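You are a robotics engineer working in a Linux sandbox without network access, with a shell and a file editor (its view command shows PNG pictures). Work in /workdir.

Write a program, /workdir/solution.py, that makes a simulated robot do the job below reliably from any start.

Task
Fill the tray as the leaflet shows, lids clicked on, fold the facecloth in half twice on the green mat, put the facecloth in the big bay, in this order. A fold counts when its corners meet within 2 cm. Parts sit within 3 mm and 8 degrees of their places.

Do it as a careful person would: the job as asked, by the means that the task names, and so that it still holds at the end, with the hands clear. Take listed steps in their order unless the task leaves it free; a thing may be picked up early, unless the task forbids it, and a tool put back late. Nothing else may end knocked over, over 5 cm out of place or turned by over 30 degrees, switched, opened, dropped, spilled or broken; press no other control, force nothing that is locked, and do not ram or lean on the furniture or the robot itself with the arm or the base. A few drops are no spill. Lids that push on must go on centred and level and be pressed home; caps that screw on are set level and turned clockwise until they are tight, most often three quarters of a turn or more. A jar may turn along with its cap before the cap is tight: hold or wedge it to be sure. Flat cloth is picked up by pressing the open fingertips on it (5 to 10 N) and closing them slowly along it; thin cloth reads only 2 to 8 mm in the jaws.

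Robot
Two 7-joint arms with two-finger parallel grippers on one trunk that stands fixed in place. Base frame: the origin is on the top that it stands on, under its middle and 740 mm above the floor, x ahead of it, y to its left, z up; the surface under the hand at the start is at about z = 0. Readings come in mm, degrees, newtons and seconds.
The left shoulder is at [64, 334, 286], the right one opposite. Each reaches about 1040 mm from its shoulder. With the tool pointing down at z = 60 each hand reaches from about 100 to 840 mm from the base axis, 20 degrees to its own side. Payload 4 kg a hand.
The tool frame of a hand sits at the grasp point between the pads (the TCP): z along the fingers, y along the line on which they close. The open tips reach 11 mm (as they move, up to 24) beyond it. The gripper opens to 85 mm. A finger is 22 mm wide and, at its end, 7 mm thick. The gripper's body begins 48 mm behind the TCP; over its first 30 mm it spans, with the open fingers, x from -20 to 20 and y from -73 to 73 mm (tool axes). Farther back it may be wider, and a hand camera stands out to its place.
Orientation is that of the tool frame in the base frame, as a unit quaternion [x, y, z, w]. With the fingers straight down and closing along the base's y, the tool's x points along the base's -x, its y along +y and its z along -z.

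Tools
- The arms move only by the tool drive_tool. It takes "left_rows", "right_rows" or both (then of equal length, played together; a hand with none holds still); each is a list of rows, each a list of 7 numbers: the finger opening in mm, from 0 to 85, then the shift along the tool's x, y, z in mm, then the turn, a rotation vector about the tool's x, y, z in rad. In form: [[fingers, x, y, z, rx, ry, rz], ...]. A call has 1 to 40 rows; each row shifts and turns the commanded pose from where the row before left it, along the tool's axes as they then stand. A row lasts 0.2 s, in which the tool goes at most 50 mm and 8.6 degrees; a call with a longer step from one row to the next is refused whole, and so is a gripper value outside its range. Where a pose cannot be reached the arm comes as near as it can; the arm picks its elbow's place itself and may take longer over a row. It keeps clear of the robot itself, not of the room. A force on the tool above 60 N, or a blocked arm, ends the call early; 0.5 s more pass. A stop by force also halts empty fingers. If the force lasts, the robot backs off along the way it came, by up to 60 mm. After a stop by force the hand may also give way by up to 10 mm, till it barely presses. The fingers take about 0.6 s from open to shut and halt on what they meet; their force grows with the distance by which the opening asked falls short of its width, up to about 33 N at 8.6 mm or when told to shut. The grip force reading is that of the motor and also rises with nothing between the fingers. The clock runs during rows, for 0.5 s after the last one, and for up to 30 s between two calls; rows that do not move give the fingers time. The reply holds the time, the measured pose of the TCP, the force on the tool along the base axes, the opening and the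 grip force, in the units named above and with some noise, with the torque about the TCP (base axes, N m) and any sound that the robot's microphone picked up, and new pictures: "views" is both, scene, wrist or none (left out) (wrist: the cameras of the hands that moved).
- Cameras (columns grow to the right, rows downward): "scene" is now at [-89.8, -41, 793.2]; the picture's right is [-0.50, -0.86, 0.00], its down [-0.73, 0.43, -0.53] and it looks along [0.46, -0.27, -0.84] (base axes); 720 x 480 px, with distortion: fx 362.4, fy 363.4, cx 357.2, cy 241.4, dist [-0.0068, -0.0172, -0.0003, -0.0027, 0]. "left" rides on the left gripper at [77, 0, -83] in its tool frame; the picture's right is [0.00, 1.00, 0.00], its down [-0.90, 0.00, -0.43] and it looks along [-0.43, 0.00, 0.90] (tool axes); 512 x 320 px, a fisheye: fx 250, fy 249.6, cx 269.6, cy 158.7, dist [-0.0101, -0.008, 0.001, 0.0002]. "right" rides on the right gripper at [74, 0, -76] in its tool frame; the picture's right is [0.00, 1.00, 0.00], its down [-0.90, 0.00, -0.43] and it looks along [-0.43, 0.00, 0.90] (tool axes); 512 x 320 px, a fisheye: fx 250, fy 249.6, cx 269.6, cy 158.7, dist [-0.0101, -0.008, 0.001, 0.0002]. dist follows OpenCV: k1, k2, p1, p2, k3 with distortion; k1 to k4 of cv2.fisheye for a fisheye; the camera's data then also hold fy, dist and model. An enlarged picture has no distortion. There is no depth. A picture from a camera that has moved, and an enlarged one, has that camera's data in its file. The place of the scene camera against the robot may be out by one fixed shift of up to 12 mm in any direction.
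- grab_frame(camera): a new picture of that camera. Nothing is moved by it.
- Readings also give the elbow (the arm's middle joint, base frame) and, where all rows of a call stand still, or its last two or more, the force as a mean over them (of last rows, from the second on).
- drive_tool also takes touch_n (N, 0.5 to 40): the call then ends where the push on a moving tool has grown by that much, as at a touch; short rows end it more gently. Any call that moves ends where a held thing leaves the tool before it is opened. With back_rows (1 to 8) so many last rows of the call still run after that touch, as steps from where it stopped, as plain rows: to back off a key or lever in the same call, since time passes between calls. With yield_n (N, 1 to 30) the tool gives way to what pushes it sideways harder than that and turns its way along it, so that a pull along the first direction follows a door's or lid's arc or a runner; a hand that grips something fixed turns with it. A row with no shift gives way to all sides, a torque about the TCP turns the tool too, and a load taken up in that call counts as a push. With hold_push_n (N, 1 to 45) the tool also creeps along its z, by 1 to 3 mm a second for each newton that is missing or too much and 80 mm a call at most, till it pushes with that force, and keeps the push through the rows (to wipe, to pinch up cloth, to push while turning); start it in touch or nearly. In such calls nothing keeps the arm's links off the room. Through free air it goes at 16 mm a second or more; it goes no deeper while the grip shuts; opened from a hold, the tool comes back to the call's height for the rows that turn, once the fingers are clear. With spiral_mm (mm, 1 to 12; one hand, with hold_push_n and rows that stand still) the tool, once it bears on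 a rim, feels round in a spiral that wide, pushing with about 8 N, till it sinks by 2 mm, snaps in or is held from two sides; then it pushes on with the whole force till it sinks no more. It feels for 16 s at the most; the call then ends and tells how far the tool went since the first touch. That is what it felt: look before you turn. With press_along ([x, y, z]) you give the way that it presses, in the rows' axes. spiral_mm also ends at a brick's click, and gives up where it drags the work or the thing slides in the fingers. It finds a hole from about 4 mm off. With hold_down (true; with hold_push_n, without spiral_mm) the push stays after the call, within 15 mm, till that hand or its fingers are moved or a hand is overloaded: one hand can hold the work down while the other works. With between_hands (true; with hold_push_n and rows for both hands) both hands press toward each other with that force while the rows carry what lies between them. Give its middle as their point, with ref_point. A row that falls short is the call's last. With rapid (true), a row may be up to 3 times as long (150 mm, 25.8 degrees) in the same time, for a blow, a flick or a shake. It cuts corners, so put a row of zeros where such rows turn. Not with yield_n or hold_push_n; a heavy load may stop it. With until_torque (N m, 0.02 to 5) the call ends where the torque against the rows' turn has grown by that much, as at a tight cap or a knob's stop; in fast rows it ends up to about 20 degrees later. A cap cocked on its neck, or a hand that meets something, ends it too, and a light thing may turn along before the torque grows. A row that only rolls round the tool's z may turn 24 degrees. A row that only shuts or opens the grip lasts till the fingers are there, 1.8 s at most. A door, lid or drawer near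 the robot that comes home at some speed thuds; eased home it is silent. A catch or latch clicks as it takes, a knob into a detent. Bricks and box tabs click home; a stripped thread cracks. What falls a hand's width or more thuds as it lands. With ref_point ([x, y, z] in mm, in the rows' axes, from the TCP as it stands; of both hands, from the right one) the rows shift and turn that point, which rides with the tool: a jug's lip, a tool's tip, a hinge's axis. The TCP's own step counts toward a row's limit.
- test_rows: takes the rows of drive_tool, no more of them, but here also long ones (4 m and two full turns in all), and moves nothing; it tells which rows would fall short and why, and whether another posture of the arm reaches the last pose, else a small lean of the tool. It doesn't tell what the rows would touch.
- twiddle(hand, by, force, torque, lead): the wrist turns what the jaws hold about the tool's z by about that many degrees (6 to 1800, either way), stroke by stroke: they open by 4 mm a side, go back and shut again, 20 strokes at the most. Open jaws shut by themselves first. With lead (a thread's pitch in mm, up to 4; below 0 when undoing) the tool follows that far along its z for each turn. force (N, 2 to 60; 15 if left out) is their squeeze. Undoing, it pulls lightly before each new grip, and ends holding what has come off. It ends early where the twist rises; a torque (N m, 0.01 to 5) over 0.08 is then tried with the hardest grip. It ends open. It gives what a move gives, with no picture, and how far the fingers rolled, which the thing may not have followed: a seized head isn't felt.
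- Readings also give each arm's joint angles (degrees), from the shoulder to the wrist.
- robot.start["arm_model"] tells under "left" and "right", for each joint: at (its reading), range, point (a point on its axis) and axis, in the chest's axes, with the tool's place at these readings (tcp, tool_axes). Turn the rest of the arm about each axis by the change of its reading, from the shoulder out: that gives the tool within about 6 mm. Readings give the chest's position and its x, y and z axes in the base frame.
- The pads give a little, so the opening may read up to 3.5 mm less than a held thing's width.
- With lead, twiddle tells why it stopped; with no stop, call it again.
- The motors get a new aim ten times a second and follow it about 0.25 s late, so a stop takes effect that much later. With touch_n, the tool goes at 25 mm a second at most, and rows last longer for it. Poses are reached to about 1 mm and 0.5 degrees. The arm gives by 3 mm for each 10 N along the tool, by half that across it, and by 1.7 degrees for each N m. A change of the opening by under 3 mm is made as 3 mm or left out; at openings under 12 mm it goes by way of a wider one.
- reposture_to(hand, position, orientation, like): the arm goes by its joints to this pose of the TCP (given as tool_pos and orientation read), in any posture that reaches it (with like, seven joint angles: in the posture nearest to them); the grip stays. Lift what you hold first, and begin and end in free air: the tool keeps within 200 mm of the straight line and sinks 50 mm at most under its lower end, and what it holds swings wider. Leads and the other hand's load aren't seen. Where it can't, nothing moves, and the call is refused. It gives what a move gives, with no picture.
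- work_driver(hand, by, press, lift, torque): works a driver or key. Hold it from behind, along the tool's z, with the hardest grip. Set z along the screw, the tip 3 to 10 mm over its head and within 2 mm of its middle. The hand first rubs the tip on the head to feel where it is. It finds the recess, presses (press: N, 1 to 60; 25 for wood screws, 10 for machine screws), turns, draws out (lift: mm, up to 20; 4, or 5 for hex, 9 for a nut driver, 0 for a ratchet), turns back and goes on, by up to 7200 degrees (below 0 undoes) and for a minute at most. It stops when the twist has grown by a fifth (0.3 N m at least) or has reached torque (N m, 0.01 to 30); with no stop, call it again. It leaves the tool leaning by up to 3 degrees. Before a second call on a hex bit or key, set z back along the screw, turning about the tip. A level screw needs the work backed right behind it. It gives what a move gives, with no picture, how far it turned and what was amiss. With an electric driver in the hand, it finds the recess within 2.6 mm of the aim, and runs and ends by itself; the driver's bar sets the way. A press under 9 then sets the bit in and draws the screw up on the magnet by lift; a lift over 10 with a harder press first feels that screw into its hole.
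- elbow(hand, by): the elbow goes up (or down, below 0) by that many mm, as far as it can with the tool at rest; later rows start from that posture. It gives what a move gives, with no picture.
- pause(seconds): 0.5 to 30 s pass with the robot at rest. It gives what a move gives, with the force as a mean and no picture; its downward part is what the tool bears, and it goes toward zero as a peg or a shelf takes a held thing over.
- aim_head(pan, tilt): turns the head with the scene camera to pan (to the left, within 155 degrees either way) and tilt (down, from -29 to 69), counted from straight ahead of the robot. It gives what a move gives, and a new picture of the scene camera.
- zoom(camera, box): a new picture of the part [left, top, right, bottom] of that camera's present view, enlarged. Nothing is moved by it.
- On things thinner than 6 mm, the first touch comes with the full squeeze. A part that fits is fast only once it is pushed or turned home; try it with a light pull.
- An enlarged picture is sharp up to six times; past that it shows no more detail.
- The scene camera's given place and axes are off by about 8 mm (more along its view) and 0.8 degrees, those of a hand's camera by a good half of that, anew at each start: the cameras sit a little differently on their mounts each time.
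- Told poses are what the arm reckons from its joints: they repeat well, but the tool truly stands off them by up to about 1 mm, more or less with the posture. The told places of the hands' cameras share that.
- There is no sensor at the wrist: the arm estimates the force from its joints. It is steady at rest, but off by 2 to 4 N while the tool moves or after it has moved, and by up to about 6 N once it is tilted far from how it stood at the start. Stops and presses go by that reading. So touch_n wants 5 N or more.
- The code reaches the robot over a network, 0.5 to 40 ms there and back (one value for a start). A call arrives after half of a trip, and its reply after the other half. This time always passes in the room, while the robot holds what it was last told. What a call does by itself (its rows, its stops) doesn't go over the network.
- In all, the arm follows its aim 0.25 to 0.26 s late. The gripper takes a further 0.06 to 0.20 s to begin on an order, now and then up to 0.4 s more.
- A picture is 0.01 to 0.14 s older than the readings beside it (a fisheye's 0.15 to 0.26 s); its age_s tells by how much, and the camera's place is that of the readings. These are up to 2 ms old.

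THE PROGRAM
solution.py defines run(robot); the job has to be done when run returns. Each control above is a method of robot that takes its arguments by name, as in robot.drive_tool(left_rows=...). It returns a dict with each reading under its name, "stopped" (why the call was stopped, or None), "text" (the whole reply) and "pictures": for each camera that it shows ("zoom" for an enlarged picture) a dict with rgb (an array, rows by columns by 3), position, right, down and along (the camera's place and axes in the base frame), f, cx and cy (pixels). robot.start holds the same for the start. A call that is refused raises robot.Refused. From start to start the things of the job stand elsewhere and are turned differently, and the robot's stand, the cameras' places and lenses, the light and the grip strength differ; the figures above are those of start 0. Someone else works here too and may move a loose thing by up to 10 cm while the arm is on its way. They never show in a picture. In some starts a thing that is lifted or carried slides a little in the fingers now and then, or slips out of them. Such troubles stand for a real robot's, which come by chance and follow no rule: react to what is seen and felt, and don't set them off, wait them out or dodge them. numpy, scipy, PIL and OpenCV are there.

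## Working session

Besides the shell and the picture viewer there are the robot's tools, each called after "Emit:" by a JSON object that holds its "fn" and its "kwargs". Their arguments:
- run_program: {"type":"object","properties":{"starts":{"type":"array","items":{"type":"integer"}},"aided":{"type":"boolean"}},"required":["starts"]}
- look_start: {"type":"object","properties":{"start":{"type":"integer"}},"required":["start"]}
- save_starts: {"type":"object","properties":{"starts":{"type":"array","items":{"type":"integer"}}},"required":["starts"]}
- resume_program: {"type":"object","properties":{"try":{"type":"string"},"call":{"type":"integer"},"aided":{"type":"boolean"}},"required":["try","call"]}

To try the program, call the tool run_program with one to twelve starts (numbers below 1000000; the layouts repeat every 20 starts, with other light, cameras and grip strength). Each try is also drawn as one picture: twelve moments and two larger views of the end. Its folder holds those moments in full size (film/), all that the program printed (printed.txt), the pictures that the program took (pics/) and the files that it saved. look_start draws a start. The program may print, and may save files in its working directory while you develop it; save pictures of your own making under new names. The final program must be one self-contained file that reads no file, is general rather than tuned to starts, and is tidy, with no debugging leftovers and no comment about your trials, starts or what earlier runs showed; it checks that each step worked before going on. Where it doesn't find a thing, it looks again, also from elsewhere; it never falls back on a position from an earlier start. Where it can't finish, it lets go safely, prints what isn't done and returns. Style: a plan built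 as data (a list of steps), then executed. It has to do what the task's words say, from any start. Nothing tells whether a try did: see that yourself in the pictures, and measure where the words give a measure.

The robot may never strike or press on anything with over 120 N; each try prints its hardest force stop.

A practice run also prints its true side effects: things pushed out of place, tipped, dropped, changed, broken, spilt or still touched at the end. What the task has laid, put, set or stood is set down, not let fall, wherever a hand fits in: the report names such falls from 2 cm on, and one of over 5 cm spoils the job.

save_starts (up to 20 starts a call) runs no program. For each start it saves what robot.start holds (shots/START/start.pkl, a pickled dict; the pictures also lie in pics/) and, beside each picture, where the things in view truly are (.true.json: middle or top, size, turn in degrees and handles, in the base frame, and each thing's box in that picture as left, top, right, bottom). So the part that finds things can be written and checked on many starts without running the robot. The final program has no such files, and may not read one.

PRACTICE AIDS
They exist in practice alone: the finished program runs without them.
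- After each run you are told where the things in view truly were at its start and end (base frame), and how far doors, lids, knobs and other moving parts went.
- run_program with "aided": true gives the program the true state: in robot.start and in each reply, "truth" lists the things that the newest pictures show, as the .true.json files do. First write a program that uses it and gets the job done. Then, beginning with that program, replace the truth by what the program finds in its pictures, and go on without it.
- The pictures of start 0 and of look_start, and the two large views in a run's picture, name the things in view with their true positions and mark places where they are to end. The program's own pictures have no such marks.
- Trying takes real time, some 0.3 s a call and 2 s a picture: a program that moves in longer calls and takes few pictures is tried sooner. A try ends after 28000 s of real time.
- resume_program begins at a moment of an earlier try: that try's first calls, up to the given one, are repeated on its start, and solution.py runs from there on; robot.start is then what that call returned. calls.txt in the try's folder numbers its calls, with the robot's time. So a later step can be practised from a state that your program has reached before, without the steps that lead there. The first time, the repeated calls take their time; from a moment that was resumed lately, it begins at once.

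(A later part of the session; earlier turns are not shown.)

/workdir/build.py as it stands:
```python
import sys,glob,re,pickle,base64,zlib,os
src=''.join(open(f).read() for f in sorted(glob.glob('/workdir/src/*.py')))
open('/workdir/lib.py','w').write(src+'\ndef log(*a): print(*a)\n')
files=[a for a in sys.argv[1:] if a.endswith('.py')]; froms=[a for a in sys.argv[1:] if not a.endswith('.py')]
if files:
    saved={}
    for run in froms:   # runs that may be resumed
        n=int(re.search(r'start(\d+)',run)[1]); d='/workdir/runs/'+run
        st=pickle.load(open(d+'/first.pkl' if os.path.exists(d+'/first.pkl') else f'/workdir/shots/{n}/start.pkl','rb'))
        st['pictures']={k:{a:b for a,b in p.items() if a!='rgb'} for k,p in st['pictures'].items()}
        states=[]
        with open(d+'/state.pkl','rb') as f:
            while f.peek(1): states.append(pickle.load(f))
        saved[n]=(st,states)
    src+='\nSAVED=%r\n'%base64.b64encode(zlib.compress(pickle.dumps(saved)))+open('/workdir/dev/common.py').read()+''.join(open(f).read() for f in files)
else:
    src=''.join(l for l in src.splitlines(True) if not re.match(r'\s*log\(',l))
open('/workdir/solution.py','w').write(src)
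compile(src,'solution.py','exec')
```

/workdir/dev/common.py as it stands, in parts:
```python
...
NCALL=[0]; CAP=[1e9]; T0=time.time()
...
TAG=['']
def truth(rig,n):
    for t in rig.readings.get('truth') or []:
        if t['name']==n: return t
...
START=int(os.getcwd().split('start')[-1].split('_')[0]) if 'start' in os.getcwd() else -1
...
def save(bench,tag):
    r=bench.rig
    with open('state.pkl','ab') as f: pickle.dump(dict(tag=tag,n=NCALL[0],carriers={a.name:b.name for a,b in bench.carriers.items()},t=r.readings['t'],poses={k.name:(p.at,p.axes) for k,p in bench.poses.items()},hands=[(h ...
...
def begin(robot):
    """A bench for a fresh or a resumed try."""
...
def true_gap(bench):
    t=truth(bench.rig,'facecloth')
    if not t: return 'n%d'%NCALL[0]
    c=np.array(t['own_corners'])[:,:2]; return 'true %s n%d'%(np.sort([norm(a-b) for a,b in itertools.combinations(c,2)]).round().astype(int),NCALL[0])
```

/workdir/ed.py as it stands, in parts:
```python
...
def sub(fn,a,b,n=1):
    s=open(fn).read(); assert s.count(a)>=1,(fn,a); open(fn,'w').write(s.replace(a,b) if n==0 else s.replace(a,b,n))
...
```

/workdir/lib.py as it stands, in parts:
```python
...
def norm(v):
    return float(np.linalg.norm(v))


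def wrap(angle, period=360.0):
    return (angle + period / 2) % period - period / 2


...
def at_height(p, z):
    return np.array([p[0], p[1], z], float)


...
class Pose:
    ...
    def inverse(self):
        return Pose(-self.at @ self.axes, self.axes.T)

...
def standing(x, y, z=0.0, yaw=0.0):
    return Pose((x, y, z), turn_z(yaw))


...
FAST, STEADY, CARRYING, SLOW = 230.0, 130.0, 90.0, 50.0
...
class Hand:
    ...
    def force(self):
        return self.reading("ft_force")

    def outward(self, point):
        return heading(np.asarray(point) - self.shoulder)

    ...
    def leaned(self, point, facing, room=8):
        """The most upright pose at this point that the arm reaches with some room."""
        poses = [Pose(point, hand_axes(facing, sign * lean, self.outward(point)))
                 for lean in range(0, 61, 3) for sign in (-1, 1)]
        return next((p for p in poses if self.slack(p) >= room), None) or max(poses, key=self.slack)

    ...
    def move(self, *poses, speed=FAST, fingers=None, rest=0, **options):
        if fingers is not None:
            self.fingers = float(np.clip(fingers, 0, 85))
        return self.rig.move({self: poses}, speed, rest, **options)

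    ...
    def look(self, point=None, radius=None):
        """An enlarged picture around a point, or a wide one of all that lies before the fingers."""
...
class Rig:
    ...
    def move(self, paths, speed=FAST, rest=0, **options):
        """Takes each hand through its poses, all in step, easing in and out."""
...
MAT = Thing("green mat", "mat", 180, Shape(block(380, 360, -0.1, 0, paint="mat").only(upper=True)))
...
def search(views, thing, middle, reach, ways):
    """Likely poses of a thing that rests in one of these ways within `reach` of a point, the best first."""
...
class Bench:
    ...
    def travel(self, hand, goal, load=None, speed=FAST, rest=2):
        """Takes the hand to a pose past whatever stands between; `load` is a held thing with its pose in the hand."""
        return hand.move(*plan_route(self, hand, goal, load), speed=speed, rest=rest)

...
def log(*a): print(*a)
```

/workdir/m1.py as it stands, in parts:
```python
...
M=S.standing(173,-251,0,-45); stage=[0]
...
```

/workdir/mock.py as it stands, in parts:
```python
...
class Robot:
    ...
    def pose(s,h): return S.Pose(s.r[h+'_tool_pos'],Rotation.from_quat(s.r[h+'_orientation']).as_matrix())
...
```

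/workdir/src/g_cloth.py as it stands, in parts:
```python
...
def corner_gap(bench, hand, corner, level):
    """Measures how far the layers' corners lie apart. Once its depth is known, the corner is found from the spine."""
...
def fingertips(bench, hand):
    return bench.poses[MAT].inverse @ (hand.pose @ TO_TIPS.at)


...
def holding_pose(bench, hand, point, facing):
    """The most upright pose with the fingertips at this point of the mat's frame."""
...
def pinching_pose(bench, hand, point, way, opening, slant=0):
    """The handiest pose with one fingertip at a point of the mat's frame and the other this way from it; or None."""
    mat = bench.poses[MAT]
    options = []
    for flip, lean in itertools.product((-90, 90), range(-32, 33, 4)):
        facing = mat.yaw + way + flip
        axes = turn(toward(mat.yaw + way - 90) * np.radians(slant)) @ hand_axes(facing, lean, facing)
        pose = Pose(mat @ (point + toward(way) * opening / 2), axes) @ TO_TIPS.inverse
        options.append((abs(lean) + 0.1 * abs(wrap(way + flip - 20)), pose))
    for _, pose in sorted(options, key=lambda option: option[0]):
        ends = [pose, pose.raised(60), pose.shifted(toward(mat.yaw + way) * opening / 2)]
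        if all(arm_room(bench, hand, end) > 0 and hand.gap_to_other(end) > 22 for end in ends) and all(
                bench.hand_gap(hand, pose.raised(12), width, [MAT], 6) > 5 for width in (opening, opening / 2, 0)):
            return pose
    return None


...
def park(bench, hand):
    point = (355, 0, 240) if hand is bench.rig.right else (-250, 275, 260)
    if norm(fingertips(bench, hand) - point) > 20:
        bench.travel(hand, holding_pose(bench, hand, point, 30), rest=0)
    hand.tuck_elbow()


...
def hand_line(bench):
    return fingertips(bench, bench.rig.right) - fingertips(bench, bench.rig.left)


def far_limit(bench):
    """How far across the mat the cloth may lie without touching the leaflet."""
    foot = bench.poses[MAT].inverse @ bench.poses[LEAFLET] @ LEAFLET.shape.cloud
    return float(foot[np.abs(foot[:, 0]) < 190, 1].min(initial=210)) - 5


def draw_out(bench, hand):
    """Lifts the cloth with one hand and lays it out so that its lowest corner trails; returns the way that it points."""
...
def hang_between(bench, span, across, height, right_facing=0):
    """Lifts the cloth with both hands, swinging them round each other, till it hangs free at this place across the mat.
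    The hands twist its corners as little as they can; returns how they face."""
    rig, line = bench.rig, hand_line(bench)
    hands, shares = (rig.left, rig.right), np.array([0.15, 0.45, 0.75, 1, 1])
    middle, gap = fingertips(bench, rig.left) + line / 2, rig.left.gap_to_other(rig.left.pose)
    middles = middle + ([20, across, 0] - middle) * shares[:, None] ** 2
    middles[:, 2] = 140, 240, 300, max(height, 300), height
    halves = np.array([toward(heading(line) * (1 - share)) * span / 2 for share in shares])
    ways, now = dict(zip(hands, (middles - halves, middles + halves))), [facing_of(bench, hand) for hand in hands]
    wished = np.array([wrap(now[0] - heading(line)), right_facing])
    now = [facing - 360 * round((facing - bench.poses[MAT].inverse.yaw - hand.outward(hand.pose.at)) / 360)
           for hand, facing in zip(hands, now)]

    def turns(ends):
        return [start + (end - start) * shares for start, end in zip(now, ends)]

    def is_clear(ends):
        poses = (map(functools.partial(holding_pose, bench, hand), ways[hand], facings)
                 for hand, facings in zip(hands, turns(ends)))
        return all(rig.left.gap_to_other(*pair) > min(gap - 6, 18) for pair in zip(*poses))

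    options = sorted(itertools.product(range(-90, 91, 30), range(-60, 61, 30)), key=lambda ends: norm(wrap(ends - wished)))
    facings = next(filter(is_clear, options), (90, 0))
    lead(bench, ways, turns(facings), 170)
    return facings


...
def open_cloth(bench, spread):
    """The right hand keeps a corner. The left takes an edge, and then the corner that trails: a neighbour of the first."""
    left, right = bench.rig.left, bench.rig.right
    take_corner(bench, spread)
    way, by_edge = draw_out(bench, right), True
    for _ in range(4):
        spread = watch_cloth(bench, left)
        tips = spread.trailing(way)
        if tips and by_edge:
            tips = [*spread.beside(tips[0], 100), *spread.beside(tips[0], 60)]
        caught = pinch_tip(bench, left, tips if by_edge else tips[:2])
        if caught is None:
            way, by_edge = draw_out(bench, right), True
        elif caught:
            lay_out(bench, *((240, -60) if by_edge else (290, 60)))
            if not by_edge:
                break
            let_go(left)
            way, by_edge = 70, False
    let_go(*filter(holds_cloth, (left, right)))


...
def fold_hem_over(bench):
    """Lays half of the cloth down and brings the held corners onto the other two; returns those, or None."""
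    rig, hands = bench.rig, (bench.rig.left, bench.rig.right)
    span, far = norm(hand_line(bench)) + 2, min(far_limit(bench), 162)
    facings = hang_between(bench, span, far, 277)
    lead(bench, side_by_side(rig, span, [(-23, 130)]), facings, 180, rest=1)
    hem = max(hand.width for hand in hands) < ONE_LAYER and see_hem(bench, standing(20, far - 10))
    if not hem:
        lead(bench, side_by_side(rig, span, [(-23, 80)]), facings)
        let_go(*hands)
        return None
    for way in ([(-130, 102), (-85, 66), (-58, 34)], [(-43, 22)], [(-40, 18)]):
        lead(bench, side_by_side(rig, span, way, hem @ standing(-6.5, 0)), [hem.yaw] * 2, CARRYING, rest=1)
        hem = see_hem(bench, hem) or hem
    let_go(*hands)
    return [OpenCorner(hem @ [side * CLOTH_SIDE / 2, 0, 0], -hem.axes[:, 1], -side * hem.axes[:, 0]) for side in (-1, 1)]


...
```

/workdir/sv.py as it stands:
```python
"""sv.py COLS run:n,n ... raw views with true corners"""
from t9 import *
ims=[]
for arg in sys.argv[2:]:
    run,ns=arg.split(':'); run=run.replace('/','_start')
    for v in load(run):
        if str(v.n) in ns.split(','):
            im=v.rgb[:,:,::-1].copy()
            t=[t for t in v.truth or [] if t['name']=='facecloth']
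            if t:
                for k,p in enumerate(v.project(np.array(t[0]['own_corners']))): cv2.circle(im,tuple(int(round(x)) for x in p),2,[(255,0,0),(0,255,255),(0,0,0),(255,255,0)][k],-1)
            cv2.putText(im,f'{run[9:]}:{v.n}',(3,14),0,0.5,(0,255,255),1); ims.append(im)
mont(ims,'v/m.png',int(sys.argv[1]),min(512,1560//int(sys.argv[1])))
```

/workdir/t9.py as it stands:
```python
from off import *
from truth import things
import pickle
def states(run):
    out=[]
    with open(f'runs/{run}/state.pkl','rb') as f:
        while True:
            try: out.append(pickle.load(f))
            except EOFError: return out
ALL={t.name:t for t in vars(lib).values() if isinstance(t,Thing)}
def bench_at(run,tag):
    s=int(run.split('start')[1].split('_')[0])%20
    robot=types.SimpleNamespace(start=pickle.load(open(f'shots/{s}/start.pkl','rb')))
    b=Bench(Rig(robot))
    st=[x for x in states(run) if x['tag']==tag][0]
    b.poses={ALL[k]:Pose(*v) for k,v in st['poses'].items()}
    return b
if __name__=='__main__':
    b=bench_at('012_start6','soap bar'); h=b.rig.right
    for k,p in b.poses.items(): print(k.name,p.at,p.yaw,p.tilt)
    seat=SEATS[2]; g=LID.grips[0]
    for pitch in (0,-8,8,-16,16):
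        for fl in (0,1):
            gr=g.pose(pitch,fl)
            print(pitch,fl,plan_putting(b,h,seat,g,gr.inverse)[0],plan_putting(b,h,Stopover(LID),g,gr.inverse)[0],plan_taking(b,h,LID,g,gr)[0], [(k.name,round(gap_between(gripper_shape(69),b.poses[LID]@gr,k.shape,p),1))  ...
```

View /workdir/v/m.png

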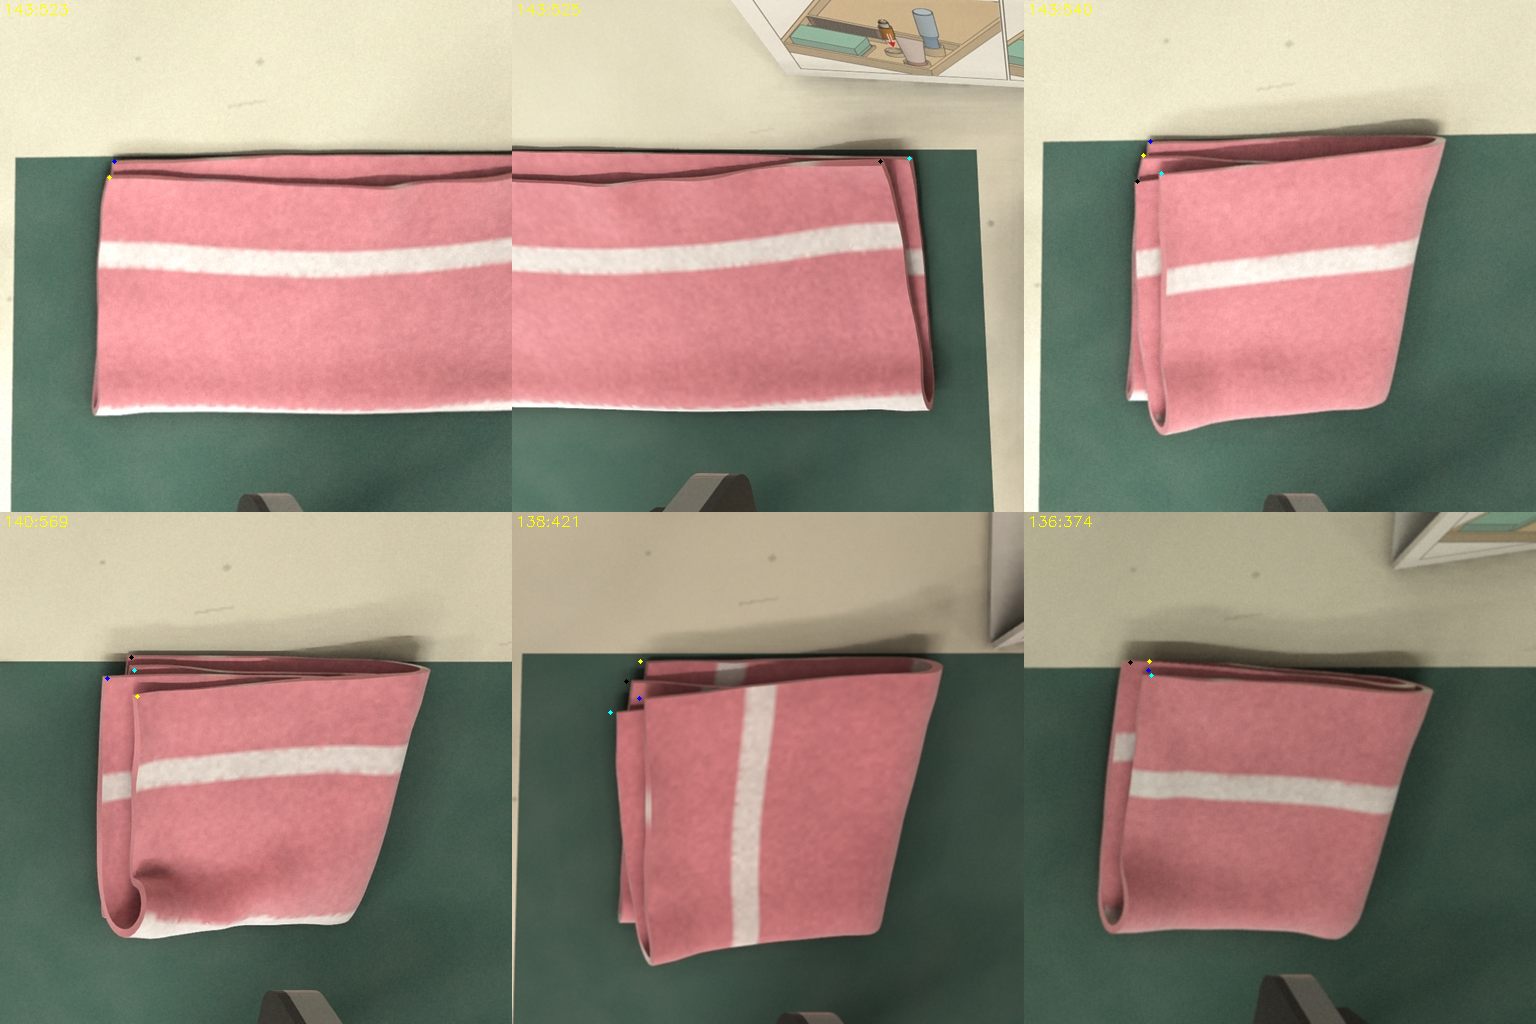

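```bash
cd /workdir && grep -n -A22 "^def fold_hem_over" src_bak_029/g_cloth.py; grep -n "take_hem(bench" src_bak_029/g_cloth.py; grep -n -A12 "^def take_hem" src_bak_029/g_cloth.py; cat > fd.py <<'EOF'
"""fold-1 pinch geometry against the truth"""
import sys,re,glob,numpy as np
def T(l):
    m=re.search(r'T(\[\[.*?\]\])',l); return np.array(eval(m[1]),float) if m else None
for f in sorted(sum((glob.glob(f'runs/{r}*/log.txt') for r in sys.argv[1:]),[])):
    L=open(f).read().split('\n')
    for i,l in enumerate(L):
        if not l.startswith('GAP 6'): continue
        j=max(k for k in range(i) if L[k].startswith('  led')); g=re.findall(r'\b[lr](\d):(\d+)',L[j])
        if len(g)<2: continue
        a,b=int(g[0][0]),int(g[1][0]); ua=(2*a-b)%4; ub=(2*b-a)%4
        pin=[k for k in range(j) if L[k].startswith('  pinch')][-2:]
        leds=[k for k in range(pin[1],j+1) if L[k].startswith('  led')]
        fin=next((T(L[k]) for k in range(i,j,-1) if T(L[k]) is not None),None)
        if fin is None: continue
        x=(fin[ub]-fin[ua])[:2]; x/=np.linalg.norm(x); y=np.array([-x[1],x[0]])
        out=f[5:8]+' '+f.split('start')[1].split('/')[0]
        for k,c,u in zip(pin,(a,b),(ua,ub)):
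            before=next(T(L[q]) for q in range(k-1,0,-1) if T(L[q]) is not None)
            p=np.array(re.search(r'\[(.*?)\]',L[k])[1].split(),float)
            out+=' | p %3.0f %3.0f'%tuple(p-before[c,:2])+' t%5.1f f%4.1f'%tuple(map(float,L[k-1].split()[1:3]))+' ln %2s z %s'%re.search(r'lean (\d+) z (\S+)',L[k]).groups()+' cz %2.0f'%T(L[k])[c,2]+' drag %2.0f'%((fin[u]-T(L[leds[1]])[u])[:2]@y)+' off %3.0f'%((fin[c]-fin[u])[:2]@y)
        print(out)
EOF
python3 fd.py 029 032
```

```text
467:def fold_hem_over(bench):
468-    """Lays half of the cloth down and brings the held corners onto the other two; returns those, or None."""
469-    rig, hands = bench.rig, (bench.rig.left, bench.rig.right)
470-    span, far = norm(hand_line(bench)) + 2, min(far_limit(bench), 170)
471-    facings = hang_between(bench, span, far, 277)
472-    lead(bench, side_by_side(rig, span, [(-15, 130)]), facings, 180, rest=1)
473-    hem = max(hand.width for hand in hands) < ONE_LAYER and see_hem(bench, standing(20, far - 10))
474-    if not hem:
475-        lead(bench, side_by_side(rig, span, [(-15, 80)]), facings)
476-        let_go(*hands)
477-        return None
478-    for way in ([(-130, 102), (-85, 66), (-58, 34)], [(-43, 22)], [(-40, 18)]):
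479-        lead(bench, side_by_side(rig, span, way, hem @ standing(-5, 0)), [hem.yaw] * 2, CARRYING, rest=1)
480-        hem = see_hem(bench, hem) or hem
481-    let_go(*hands)
482-    return [OpenCorner(hem @ [side * CLOTH_SIDE / 2, 0, 0], -hem.axes[:, 1], -side * hem.axes[:, 0]) for side in (-1, 1)]
483-
484-
485-def smooth_strip(bench, corners):
486-    """Lifts the once folded cloth by its spine and lays it down again, which takes out humps and flaps."""
487-    rig = bench.rig
488-    spine = standing(*np.mean([c.at + c.to_spine * c.depth for c in corners], 0), heading(corners[0].along_hem))
489-    if all(pinch(bench, hand, spine @ [x, -6, 0], [spine.yaw + 90], 40, 8) for hand, x in ((rig.left, -118), (rig.right, 118))):
427:def take_hem(bench, corners, inset, opening, slant):
525:            if not hem or not take_hem(bench, hem, *((14, 44, 0) if bare > 0 else (-3, 46, 2))):
427:def take_hem(bench, corners, inset, opening, slant):
428-    """Pinches a hem at both corners; tells whether both hands hold it."""
429-    for hand, corner, other in zip((bench.rig.left, bench.rig.right), corners, corners[::-1]):
430-        side = np.copysign(1, wrap(heading(corner.inward) - heading(other.at - corner.at)))
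431-        way = heading(corner.inward) + side * 45
432-        point = corner.at + toward(way) * inset + toward(way - side * 90) * 16
433-        if not pinch(bench, hand, point, [way, way - side * 20], opening, slant):
434-            if holds_cloth(hand.other):
435-                let_go(hand.other)
436-            return False
437-    return True
438-
439-
029 101 | p  17  -5 t  0.9 f 3.3 ln  8 z 3.9 cz  7 drag 10 off   2 | p  -8  -3 t  1.3 f 1.6 ln 12 z 4.5 cz  7 drag -3 off   4
029 102 | p  14  -5 t  0.3 f 2.6 ln  2 z 3.0 cz  5 drag  0 off -13 | p  -6  -2 t  1.8 f 3.8 ln 12 z 4.8 cz  5 drag  0 off   3
029 104 | p  15  -3 t -0.7 f 2.7 ln  2 z 4.9 cz  8 drag  1 off  -2 | p -12   2 t  3.4 f 2.3 ln 12 z 5.1 cz  1 drag  3 off  11
029 105 | p  11  -3 t -0.0 f 4.5 ln  4 z 3.8 cz  5 drag  0 off  -2 | p -14  -2 t  1.3 f 3.9 ln 12 z 4.3 cz  7 drag  0 off   4
029 107 | p  17  -1 t  1.2 f 2.5 ln  8 z 6.0 cz  9 drag  8 off  -3 | p  -8  -2 t  1.7 f 5.2 ln 12 z 7.0 cz  6 drag -5 off   4
029 110 | p  12  -2 t  1.8 f 3.2 ln 12 z 4.7 cz  5 drag -1 off   8 | p  -9   0 t  1.5 f 2.5 ln 12 z 4.2 cz  8 drag  9 off   3
029 112 | p  12  -4 t  0.5 f 4.3 ln  2 z 3.3 cz 19 drag 12 off   2 | p  -9  -4 t  1.9 f 2.7 ln 12 z 5.3 cz  5 drag -5 off  -3
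029 115 | p  11 -10 t  0.0 f 3.2 ln  2 z 2.7 cz  4 drag  0 off -11 | p -21  -5 t  2.2 f 1.0 ln 12 z 5.3 cz  6 drag  1 off  -6
029 117 | p  13  -1 t  0.0 f 2.1 ln  2 z 6.9 cz 11 drag  2 off   2 | p -12  -1 t  2.9 f 4.8 ln 12 z 4.4 cz  7 drag  0 off   7
032 132 | p  10  -6 t  0.7 f 2.6 ln  4 z 4.7 cz  8 drag  0 off  -2 | p -16  -3 t  1.7 f 3.9 ln 12 z 5.8 cz  8 drag -1 off   4
032 133 | p  12  -5 t  0.2 f 3.4 ln  2 z 3.5 cz 20 drag  0 off -17 | p -12  -0 t  2.8 f 2.1 ln 12 z 5.2 cz  5 drag -1 off  -4
032 135 | p  14  -5 t  0.9 f 3.6 ln  8 z 4.2 cz  6 drag 11 off -14 | p  -9  -6 t  0.4 f 1.9 ln 12 z 3.3 cz  4 drag -4 off  -0
032 135 | p  15  -6 t  0.2 f 4.6 ln  2 z 3.2 cz  5 drag  1 off -20 | p -12  -6 t  1.3 f 3.6 ln 12 z 4.2 cz  4 drag -2 off  -6
032 135 | p  13  -7 t  2.5 f 2.8 ln 16 z 5.5 cz  9 drag  2 off -18 | p -10  -4 t  1.4 f 3.4 ln 12 z 5.6 cz  6 drag  0 off  -1
032 136 | p   9  -3 t  0.7 f 1.6 ln  8 z 5.3 cz  8 drag 10 off   5 | p -18  -3 t  1.0 f 1.3 ln 12 z 3.9 cz  7 drag -1 off   5
032 137 | p  14  -6 t  0.4 f 1.1 ln  2 z 2.8 cz  8 drag 32 off -24 | p -18  -6 t  1.5 f 2.3 ln 12 z 5.7 cz  7 drag -16 off  31
032 138 | p  16  -6 t  1.8 f 3.1 ln 12 z 5.8 cz  7 drag  5 off  -9 | p  -9  -4 t  2.1 f 2.9 ln 12 z 5.7 cz  5 drag  0 off  -5
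032 139 | p  15  -5 t  0.1 f 1.9 ln  2 z 3.9 cz  8 drag  0 off -17 | p -13  -5 t  1.7 f 3.6 ln 12 z 4.9 cz  5 drag  0 off  -3
032 139 | p  14  -9 t  0.1 f 2.5 ln  4 z 3.1 cz  5 drag  1 off -18 | p -14  -3 t  2.0 f 5.0 ln 12 z 6.5 cz  6 drag  1 off  -4
032 140 | p  11  -2 t  0.3 f 4.4 ln  4 z 3.8 cz  5 drag  8 off -31 | p -10  -2 t  2.9 f 4.6 ln 12 z 5.0 cz  7 drag -1 off -57
032 140 | p  12  -2 t  0.8 f 4.5 ln  8 z 4.4 cz  6 drag -1 off  -7 | p -17  -3 t  1.3 f 4.0 ln 12 z 5.7 cz  5 drag  1 off  10
032 141 | p  14  -6 t  2.3 f 3.0 ln 16 z 5.4 cz 17 drag  0 off -25 | p  -4  -2 t  1.1 f 2.3 ln 12 z 4.1 cz  5 drag  0 off   6
032 141 | p  15  -7 t  2.3 f 6.3 ln 16 z 5.7 cz  9 drag  0 off  -8 | p -12  -1 t  2.8 f 4.2 ln  8 z 4.7 cz  1 drag  2 off  10
032 141 | p  17  -3 t -0.2 f 2.6 ln  2 z 3.9 cz 10 drag  6 off  -8 | p  -6  -2 t  0.2 f 3.3 ln  4 z 4.1 cz  5 drag -2 off   7
032 142 | p  12  -3 t  1.4 f 3.6 ln  8 z 4.3 cz  5 drag  2 off  -5 | p -20  -2 t  1.4 f 2.9 ln 12 z 4.4 cz  8 drag  0 off   7
032 143 | p  13  -3 t  1.0 f 3.2 ln  8 z 4.4 cz 10 drag  9 off  -7 | p -16  -7 t  1.1 f 3.2 ln 12 z 6.1 cz  6 drag -1 off   0
```

```bash
cd /workdir && cat ed.py | head -30 && cp -r src src_bak_032 && cat > a.py <<'EOF'
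from ed import *
g='src/g_cloth.py'
sub(g,"""        options.append((abs(lean) + 0.1 * abs(wrap(way + flip - 20)), pose))
""","""        if abs(wrap(way + flip - 10)) < 115:
            options.append((abs(lean) + 0.1 * abs(wrap(way + flip - 20)), pose))
""")
sub(g,"""    now = [facing - 360 * round((facing - bench.poses[MAT].inverse.yaw - hand.outward(hand.pose.at)) / 360)
           for hand, facing in zip(hands, now)]
""","")
sub(g,"""        if caught is None:
            way, by_edge = draw_out(bench, right), True
""","""        if caught is None:
            park(bench, left)
            way, by_edge = draw_out(bench, right), True
""")
sub(g,"else (-3, 46, 2))","else (-0.5, 46, 2))")
sub(g,"span, far = norm(hand_line(bench)) + 2, min(far_limit(bench), 162)","span, far = norm(hand_line(bench)) + 8, min(far_limit(bench), 162)")
sub(g,"hem @ standing(-6.5, 0))","hem @ standing(-1, 0))")
EOF
python3 a.py && cat > dev/e18.py <<'EOF'
CAP[0]=2100
def true_corners(bench):
    return bench.poses[MAT].inverse@np.array(truth(bench.rig,'facecloth')['own_corners'])
IDX={}
def rel(bench):
    c=true_corners(bench); return {k:c[i] for k,i in IDX.items()}
def stroke(bench,strokes,height,facing=0,opening=20.0):
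    before=rel(bench)
    for hand,(point,shift) in strokes.items():
        hand.fingers=opening
        goal=holding_pose(bench,hand,at_height(point,height+30),facing)
        if norm(goal.at-hand.pose.at)>130: bench.travel(hand,goal,rest=0)
    def go(*stops,rest=0):
        bench.rig.move({h:[holding_pose(bench,h,at_height(p+np.array([*s[:2],0])*k,z),facing) for z,k in stops] for h,(p,s) in strokes.items()},SLOW,rest)
    go((height+30,0),(height,0),rest=1)
    down=[(round(fingertips(bench,h)[2],1),round(h.force[2],1)) for h in strokes]
    go((height,.5),(height,1),(height,1),(height+30,1))
    after=rel(bench)
    log('STROKE n%d z'%NCALL[0],height,down,[np.round(s[:2]) for p,s in strokes.values()],'moved',*[(k,np.round(after[k]-before[k])[:2]) for k in after])
    state(bench)
def state(bench):
    r=rel(bench)
    if norm(r['TR']-r['BL'])>150: log('  STATE L',np.round(r['TL']-r['BL']),'R',np.round(r['TR']-r['BR']))
    else: log('  STATE',*[(k,np.round(r[k]-r['BL'])) for k in ('TL','TR','BR')],true_gap(bench))
def close_look(bench,hand,at,out,facing=90):
    mat=bench.poses[MAT]; hand.fingers=85.0
    bench.travel(hand,hand.leaned(mat@(at_height(at,0)+out+[0,-80,130]),mat.yaw+facing)); hand.look(mat@at,60)
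def corners_meet(bench,corners,level,smooth,limits):
    L,R=bench.rig.left,bench.rig.right
    def gap(): log('GAP',level,max(corner_gap(bench,*pair,level) for pair in zip((L,R),corners)),true_gap(bench))
    gap(); save(bench,'gap%d'%level)
    if level==6:
        c=true_corners(bench); o=np.argsort(c[:,0]); l=sorted(o[:2],key=lambda i:c[i,2]); r=sorted(o[2:],key=lambda i:c[i,2])
        IDX.update(BL=l[0],TL=l[1],BR=r[0],TR=r[1]); state(bench)
        z=(6,7.5,9)[START%3]
        def both(sl,sr,back=45):
            r=rel(bench); stroke(bench,{L:(r['BL']+[35,-back,0],np.array(sl,float)),R:(r['BR']+[-40,-back,0],np.array(sr,float))},z)
        def fix():
            r=rel(bench); both([-4,-4,0]-(r['TL']-r['BL']),[-4,3,0]-(r['TR']-r['BR']))
        fix(); both([0,12,0],[0,12,0]); gap(); both([0,-22,0],[0,-22,0],(45,100)[START%2]); gap(); both([-8,2,0],[-8,18,0]); fix(); gap()
    else:
        state(bench); r=rel(bench)
        close_look(bench,L,r['BL'],np.array([-60,50,0]))
        for z,s in ((20,[0,10,0]),(16,[-8,0,0]),(12,[0,-10,0]),(16,[8,0,0]))[::(1,-1)[START%2]]:
            r=rel(bench); stroke(bench,{L:(r['BL']+[45,-70,0],np.array(s,float))},z,opening=40.0)
        gap()
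    return True
def run(robot):
    bench=begin(robot)
    def do(f,*a):
        TAG[0]=f.__name__; r=f(bench,*a); log(f.__name__,NCALL[0],bench.rig.readings['t'],time.time()-T0); save(bench,f.__name__); return r
    try:
        for f in (find_tray,find_leaflet,post_watcher): do(f)
        do(find_mat); do(first_fold); do(second_fold); do(stow_cloth)
    except Exception: log(traceback.format_exc()[-600:])
    log('END',bench.rig.readings['t'],time.time()-T0)
EOF
python3 build.py dev/e18.py && cat mock.py m1.py
```

```text
import re
def sub(fn,a,b,n=1):
    s=open(fn).read(); assert s.count(a)>=1,(fn,a); open(fn,'w').write(s.replace(a,b) if n==0 else s.replace(a,b,n))
def subdef(fn,name,new):
    s=open(fn).read(); m=re.search(r'^(def|class) '+name+r'\b.*?(?=\n\n\n|\Z)',s,re.S|re.M); assert m,name
    open(fn,'w').write(s[:m.start()]+new.strip('\n')+('\n' if m.end()==len(s) else '')+s[m.end():])
"""kinematic mock robot for smoke tests; S = the built solution"""
import pickle,numpy as np,os,cv2,importlib.util
from scipy.spatial.transform import Rotation
os.makedirs('/tmp/mock_start2',exist_ok=True); os.chdir('/tmp/mock_start2')
for f in os.listdir('.'): os.remove(f)
spec=importlib.util.spec_from_file_location('S','/workdir/solution.py'); S=importlib.util.module_from_spec(spec); import sys; sys.modules['S']=S; spec.loader.exec_module(S)
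class Robot:
    class Refused(Exception): pass
    def __init__(s,paint=None):
        s.start=pickle.load(open('/workdir/shots/2/start.pkl','rb')); s.r={k:v for k,v in s.start.items() if k.startswith(('left_','right_'))}; s.r.update(t=0,stopped=None); s.paint=paint; s.thick=3
    def pose(s,h): return S.Pose(s.r[h+'_tool_pos'],Rotation.from_quat(s.r[h+'_orientation']).as_matrix())
    def drive_tool(s,**a):
        for h in('left','right'):
            p=s.pose(h)
            for row in a.get(h+'_rows',[]):
                assert S.norm(row[1:4])<=50 and np.degrees(S.norm(row[4:]))<=8.6 and 0<=row[0]<=85,row
                p=p@S.Pose(row[1:4],S.turn(row[4:])); s.r[h+'_width']=max(row[0],s.thick)
            s.r[h+'_tool_pos']=p.at; s.r[h+'_orientation']=Rotation.from_matrix(p.axes).as_quat()
        s.r['t']+=.2*len(a.get('left_rows') or a['right_rows'])+.5
        return dict(s.r)
    def pause(s,seconds): return dict(s.r)
    def reposture_to(s,**k): return dict(s.r,stopped=None)
    def zoom(s,camera,box):
        c=s.pose(camera)@getattr(s.rig,camera).camera; im=np.full((512,512,3),(50,85,70),np.uint8); f=200.
        for poly in s.paint():
            L=c.inverse@poly; cv2.fillPoly(im,[np.int32(L[:,:2]/L[:,2:]*f+256)],(210,110,115))
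        return dict(s.r,pictures={'zoom':dict(rgb=im,f=f,cx=256,cy=256,position=c.at,right=c.axes[:,0],down=c.axes[:,1],along=c.axes[:,2])})
def bench_at(run,tag,paint):
    r=Robot(paint); b=S.Bench(S.Rig(r)); r.rig=b.rig; ALL={t.name:t for t in vars(S).values() if isinstance(t,S.Thing)}
    with open(f'/workdir/runs/{run}/state.pkl','rb') as f:
        while (st:=pickle.load(f))['tag']!=tag: pass
    b.poses.update({ALL[k]:S.Pose(*v) for k,v in st['poses'].items()}); return b
from mock import *
import time
M=S.standing(173,-251,0,-45); stage=[0]
def paint():
    n=S.NCALL[0]
    import traceback; st=[f.name for f in traceback.extract_stack()]
    r=S.rectangle(-100,50,0,140,3) if n<40 else S.rectangle(-130,170,10,160,3)
    if 'corner_gap' in st and 'second_fold' in st: r=S.rectangle(-130,20,10,160,3)
    if 'corner_gap' in st and 'stow_cloth' in st: r=S.rectangle(255,405,-15,135,3)
    return [M@r]
b=bench_at('015_start18','park_right',paint); b.poses[S.MAT]=M
def sm1(b): S.smooth_strip(b,b.open_corners)
def sm2(b): S.smooth_square(b,b.open_corners)
for f in (S.first_fold,sm1,S.second_fold,sm2,S.stow_cloth): S.TAG[0]=f.__name__; f(b); print(f.__name__,S.NCALL,b.rig.readings['t'],time.time()-S.T0)
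b.rig.right.fingers=0; b.rig.right.stay(1); S.put_cloth_down(b)
```

```bash
cd /workdir && cat > m2.py <<'EOF'
exec(open('/workdir/m1.py').read().split('def sm1')[0])
S.truth=lambda rig,n: dict(own_corners=M@np.array([[-130,160,3],[-130,155,9],[170,160,9],[170,160,3]]),lies_open=1,top_z=1) if n=='facecloth' else None
for f in (S.first_fold,S.second_fold): S.TAG[0]=f.__name__; f(b); print(f.__name__,S.NCALL,b.rig.readings['t'],time.time()-S.T0)
EOF
timeout 500 python3 m2.py; grep -c . /tmp/mock_start2/log.txt; grep STROKE /tmp/mock_start2/log.txt | head -3
```

```text
first_fold [120] 250.19999999999996 10.173672199249268
second_fold [148] 302.7 12.160211324691772
124
STROKE n96 z 9 [(np.float64(9.0), np.float64(0.0)), (np.float64(9.0), np.float64(0.0))] [array([-4., 1.]), array([-4., 3.])] moved ('BL', array([0., 0.])) ('TL', array([0., 0.])) ('BR', array([0., 0.])) ('TR', array([0., 0.]))
STROKE n98 z 9 [(np.float64(9.0), np.float64(0.0)), (np.float64(9.0), np.float64(0.0))] [array([0., 12.]), array([0., 12.])] moved ('BL', array([0., 0.])) ('TL', array([0., 0.])) ('BR', array([0., 0.])) ('TR', array([0., 0.]))
STROKE n106 z 9 [(np.float64(9.0), np.float64(0.0)), (np.float64(9.0), np.float64(0.0))] [array([0., -22.]), array([0., -22.])] moved ('BL', array([0., 0.])) ('TL', array([0., 0.])) ('BR', array([0., 0.])) ('TR', array([0., 0.]))
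```

```bash
cd /workdir && ls runs | tail -3 && tail -12 solution.py
```

```text
032_start141
032_start142
032_start143
            r=rel(bench); stroke(bench,{L:(r['BL']+[45,-70,0],np.array(s,float))},z,opening=40.0)
        gap()
    return True
def run(robot):
    bench=begin(robot)
    def do(f,*a):
        TAG[0]=f.__name__; r=f(bench,*a); log(f.__name__,NCALL[0],bench.rig.readings['t'],time.time()-T0); save(bench,f.__name__); return r
    try:
        for f in (find_tray,find_leaflet,post_watcher): do(f)
        do(find_mat); do(first_fold); do(second_fold); do(stow_cloth)
    except Exception: log(traceback.format_exc()[-600:])
    log('END',bench.rig.readings['t'],time.time()-T0)
```

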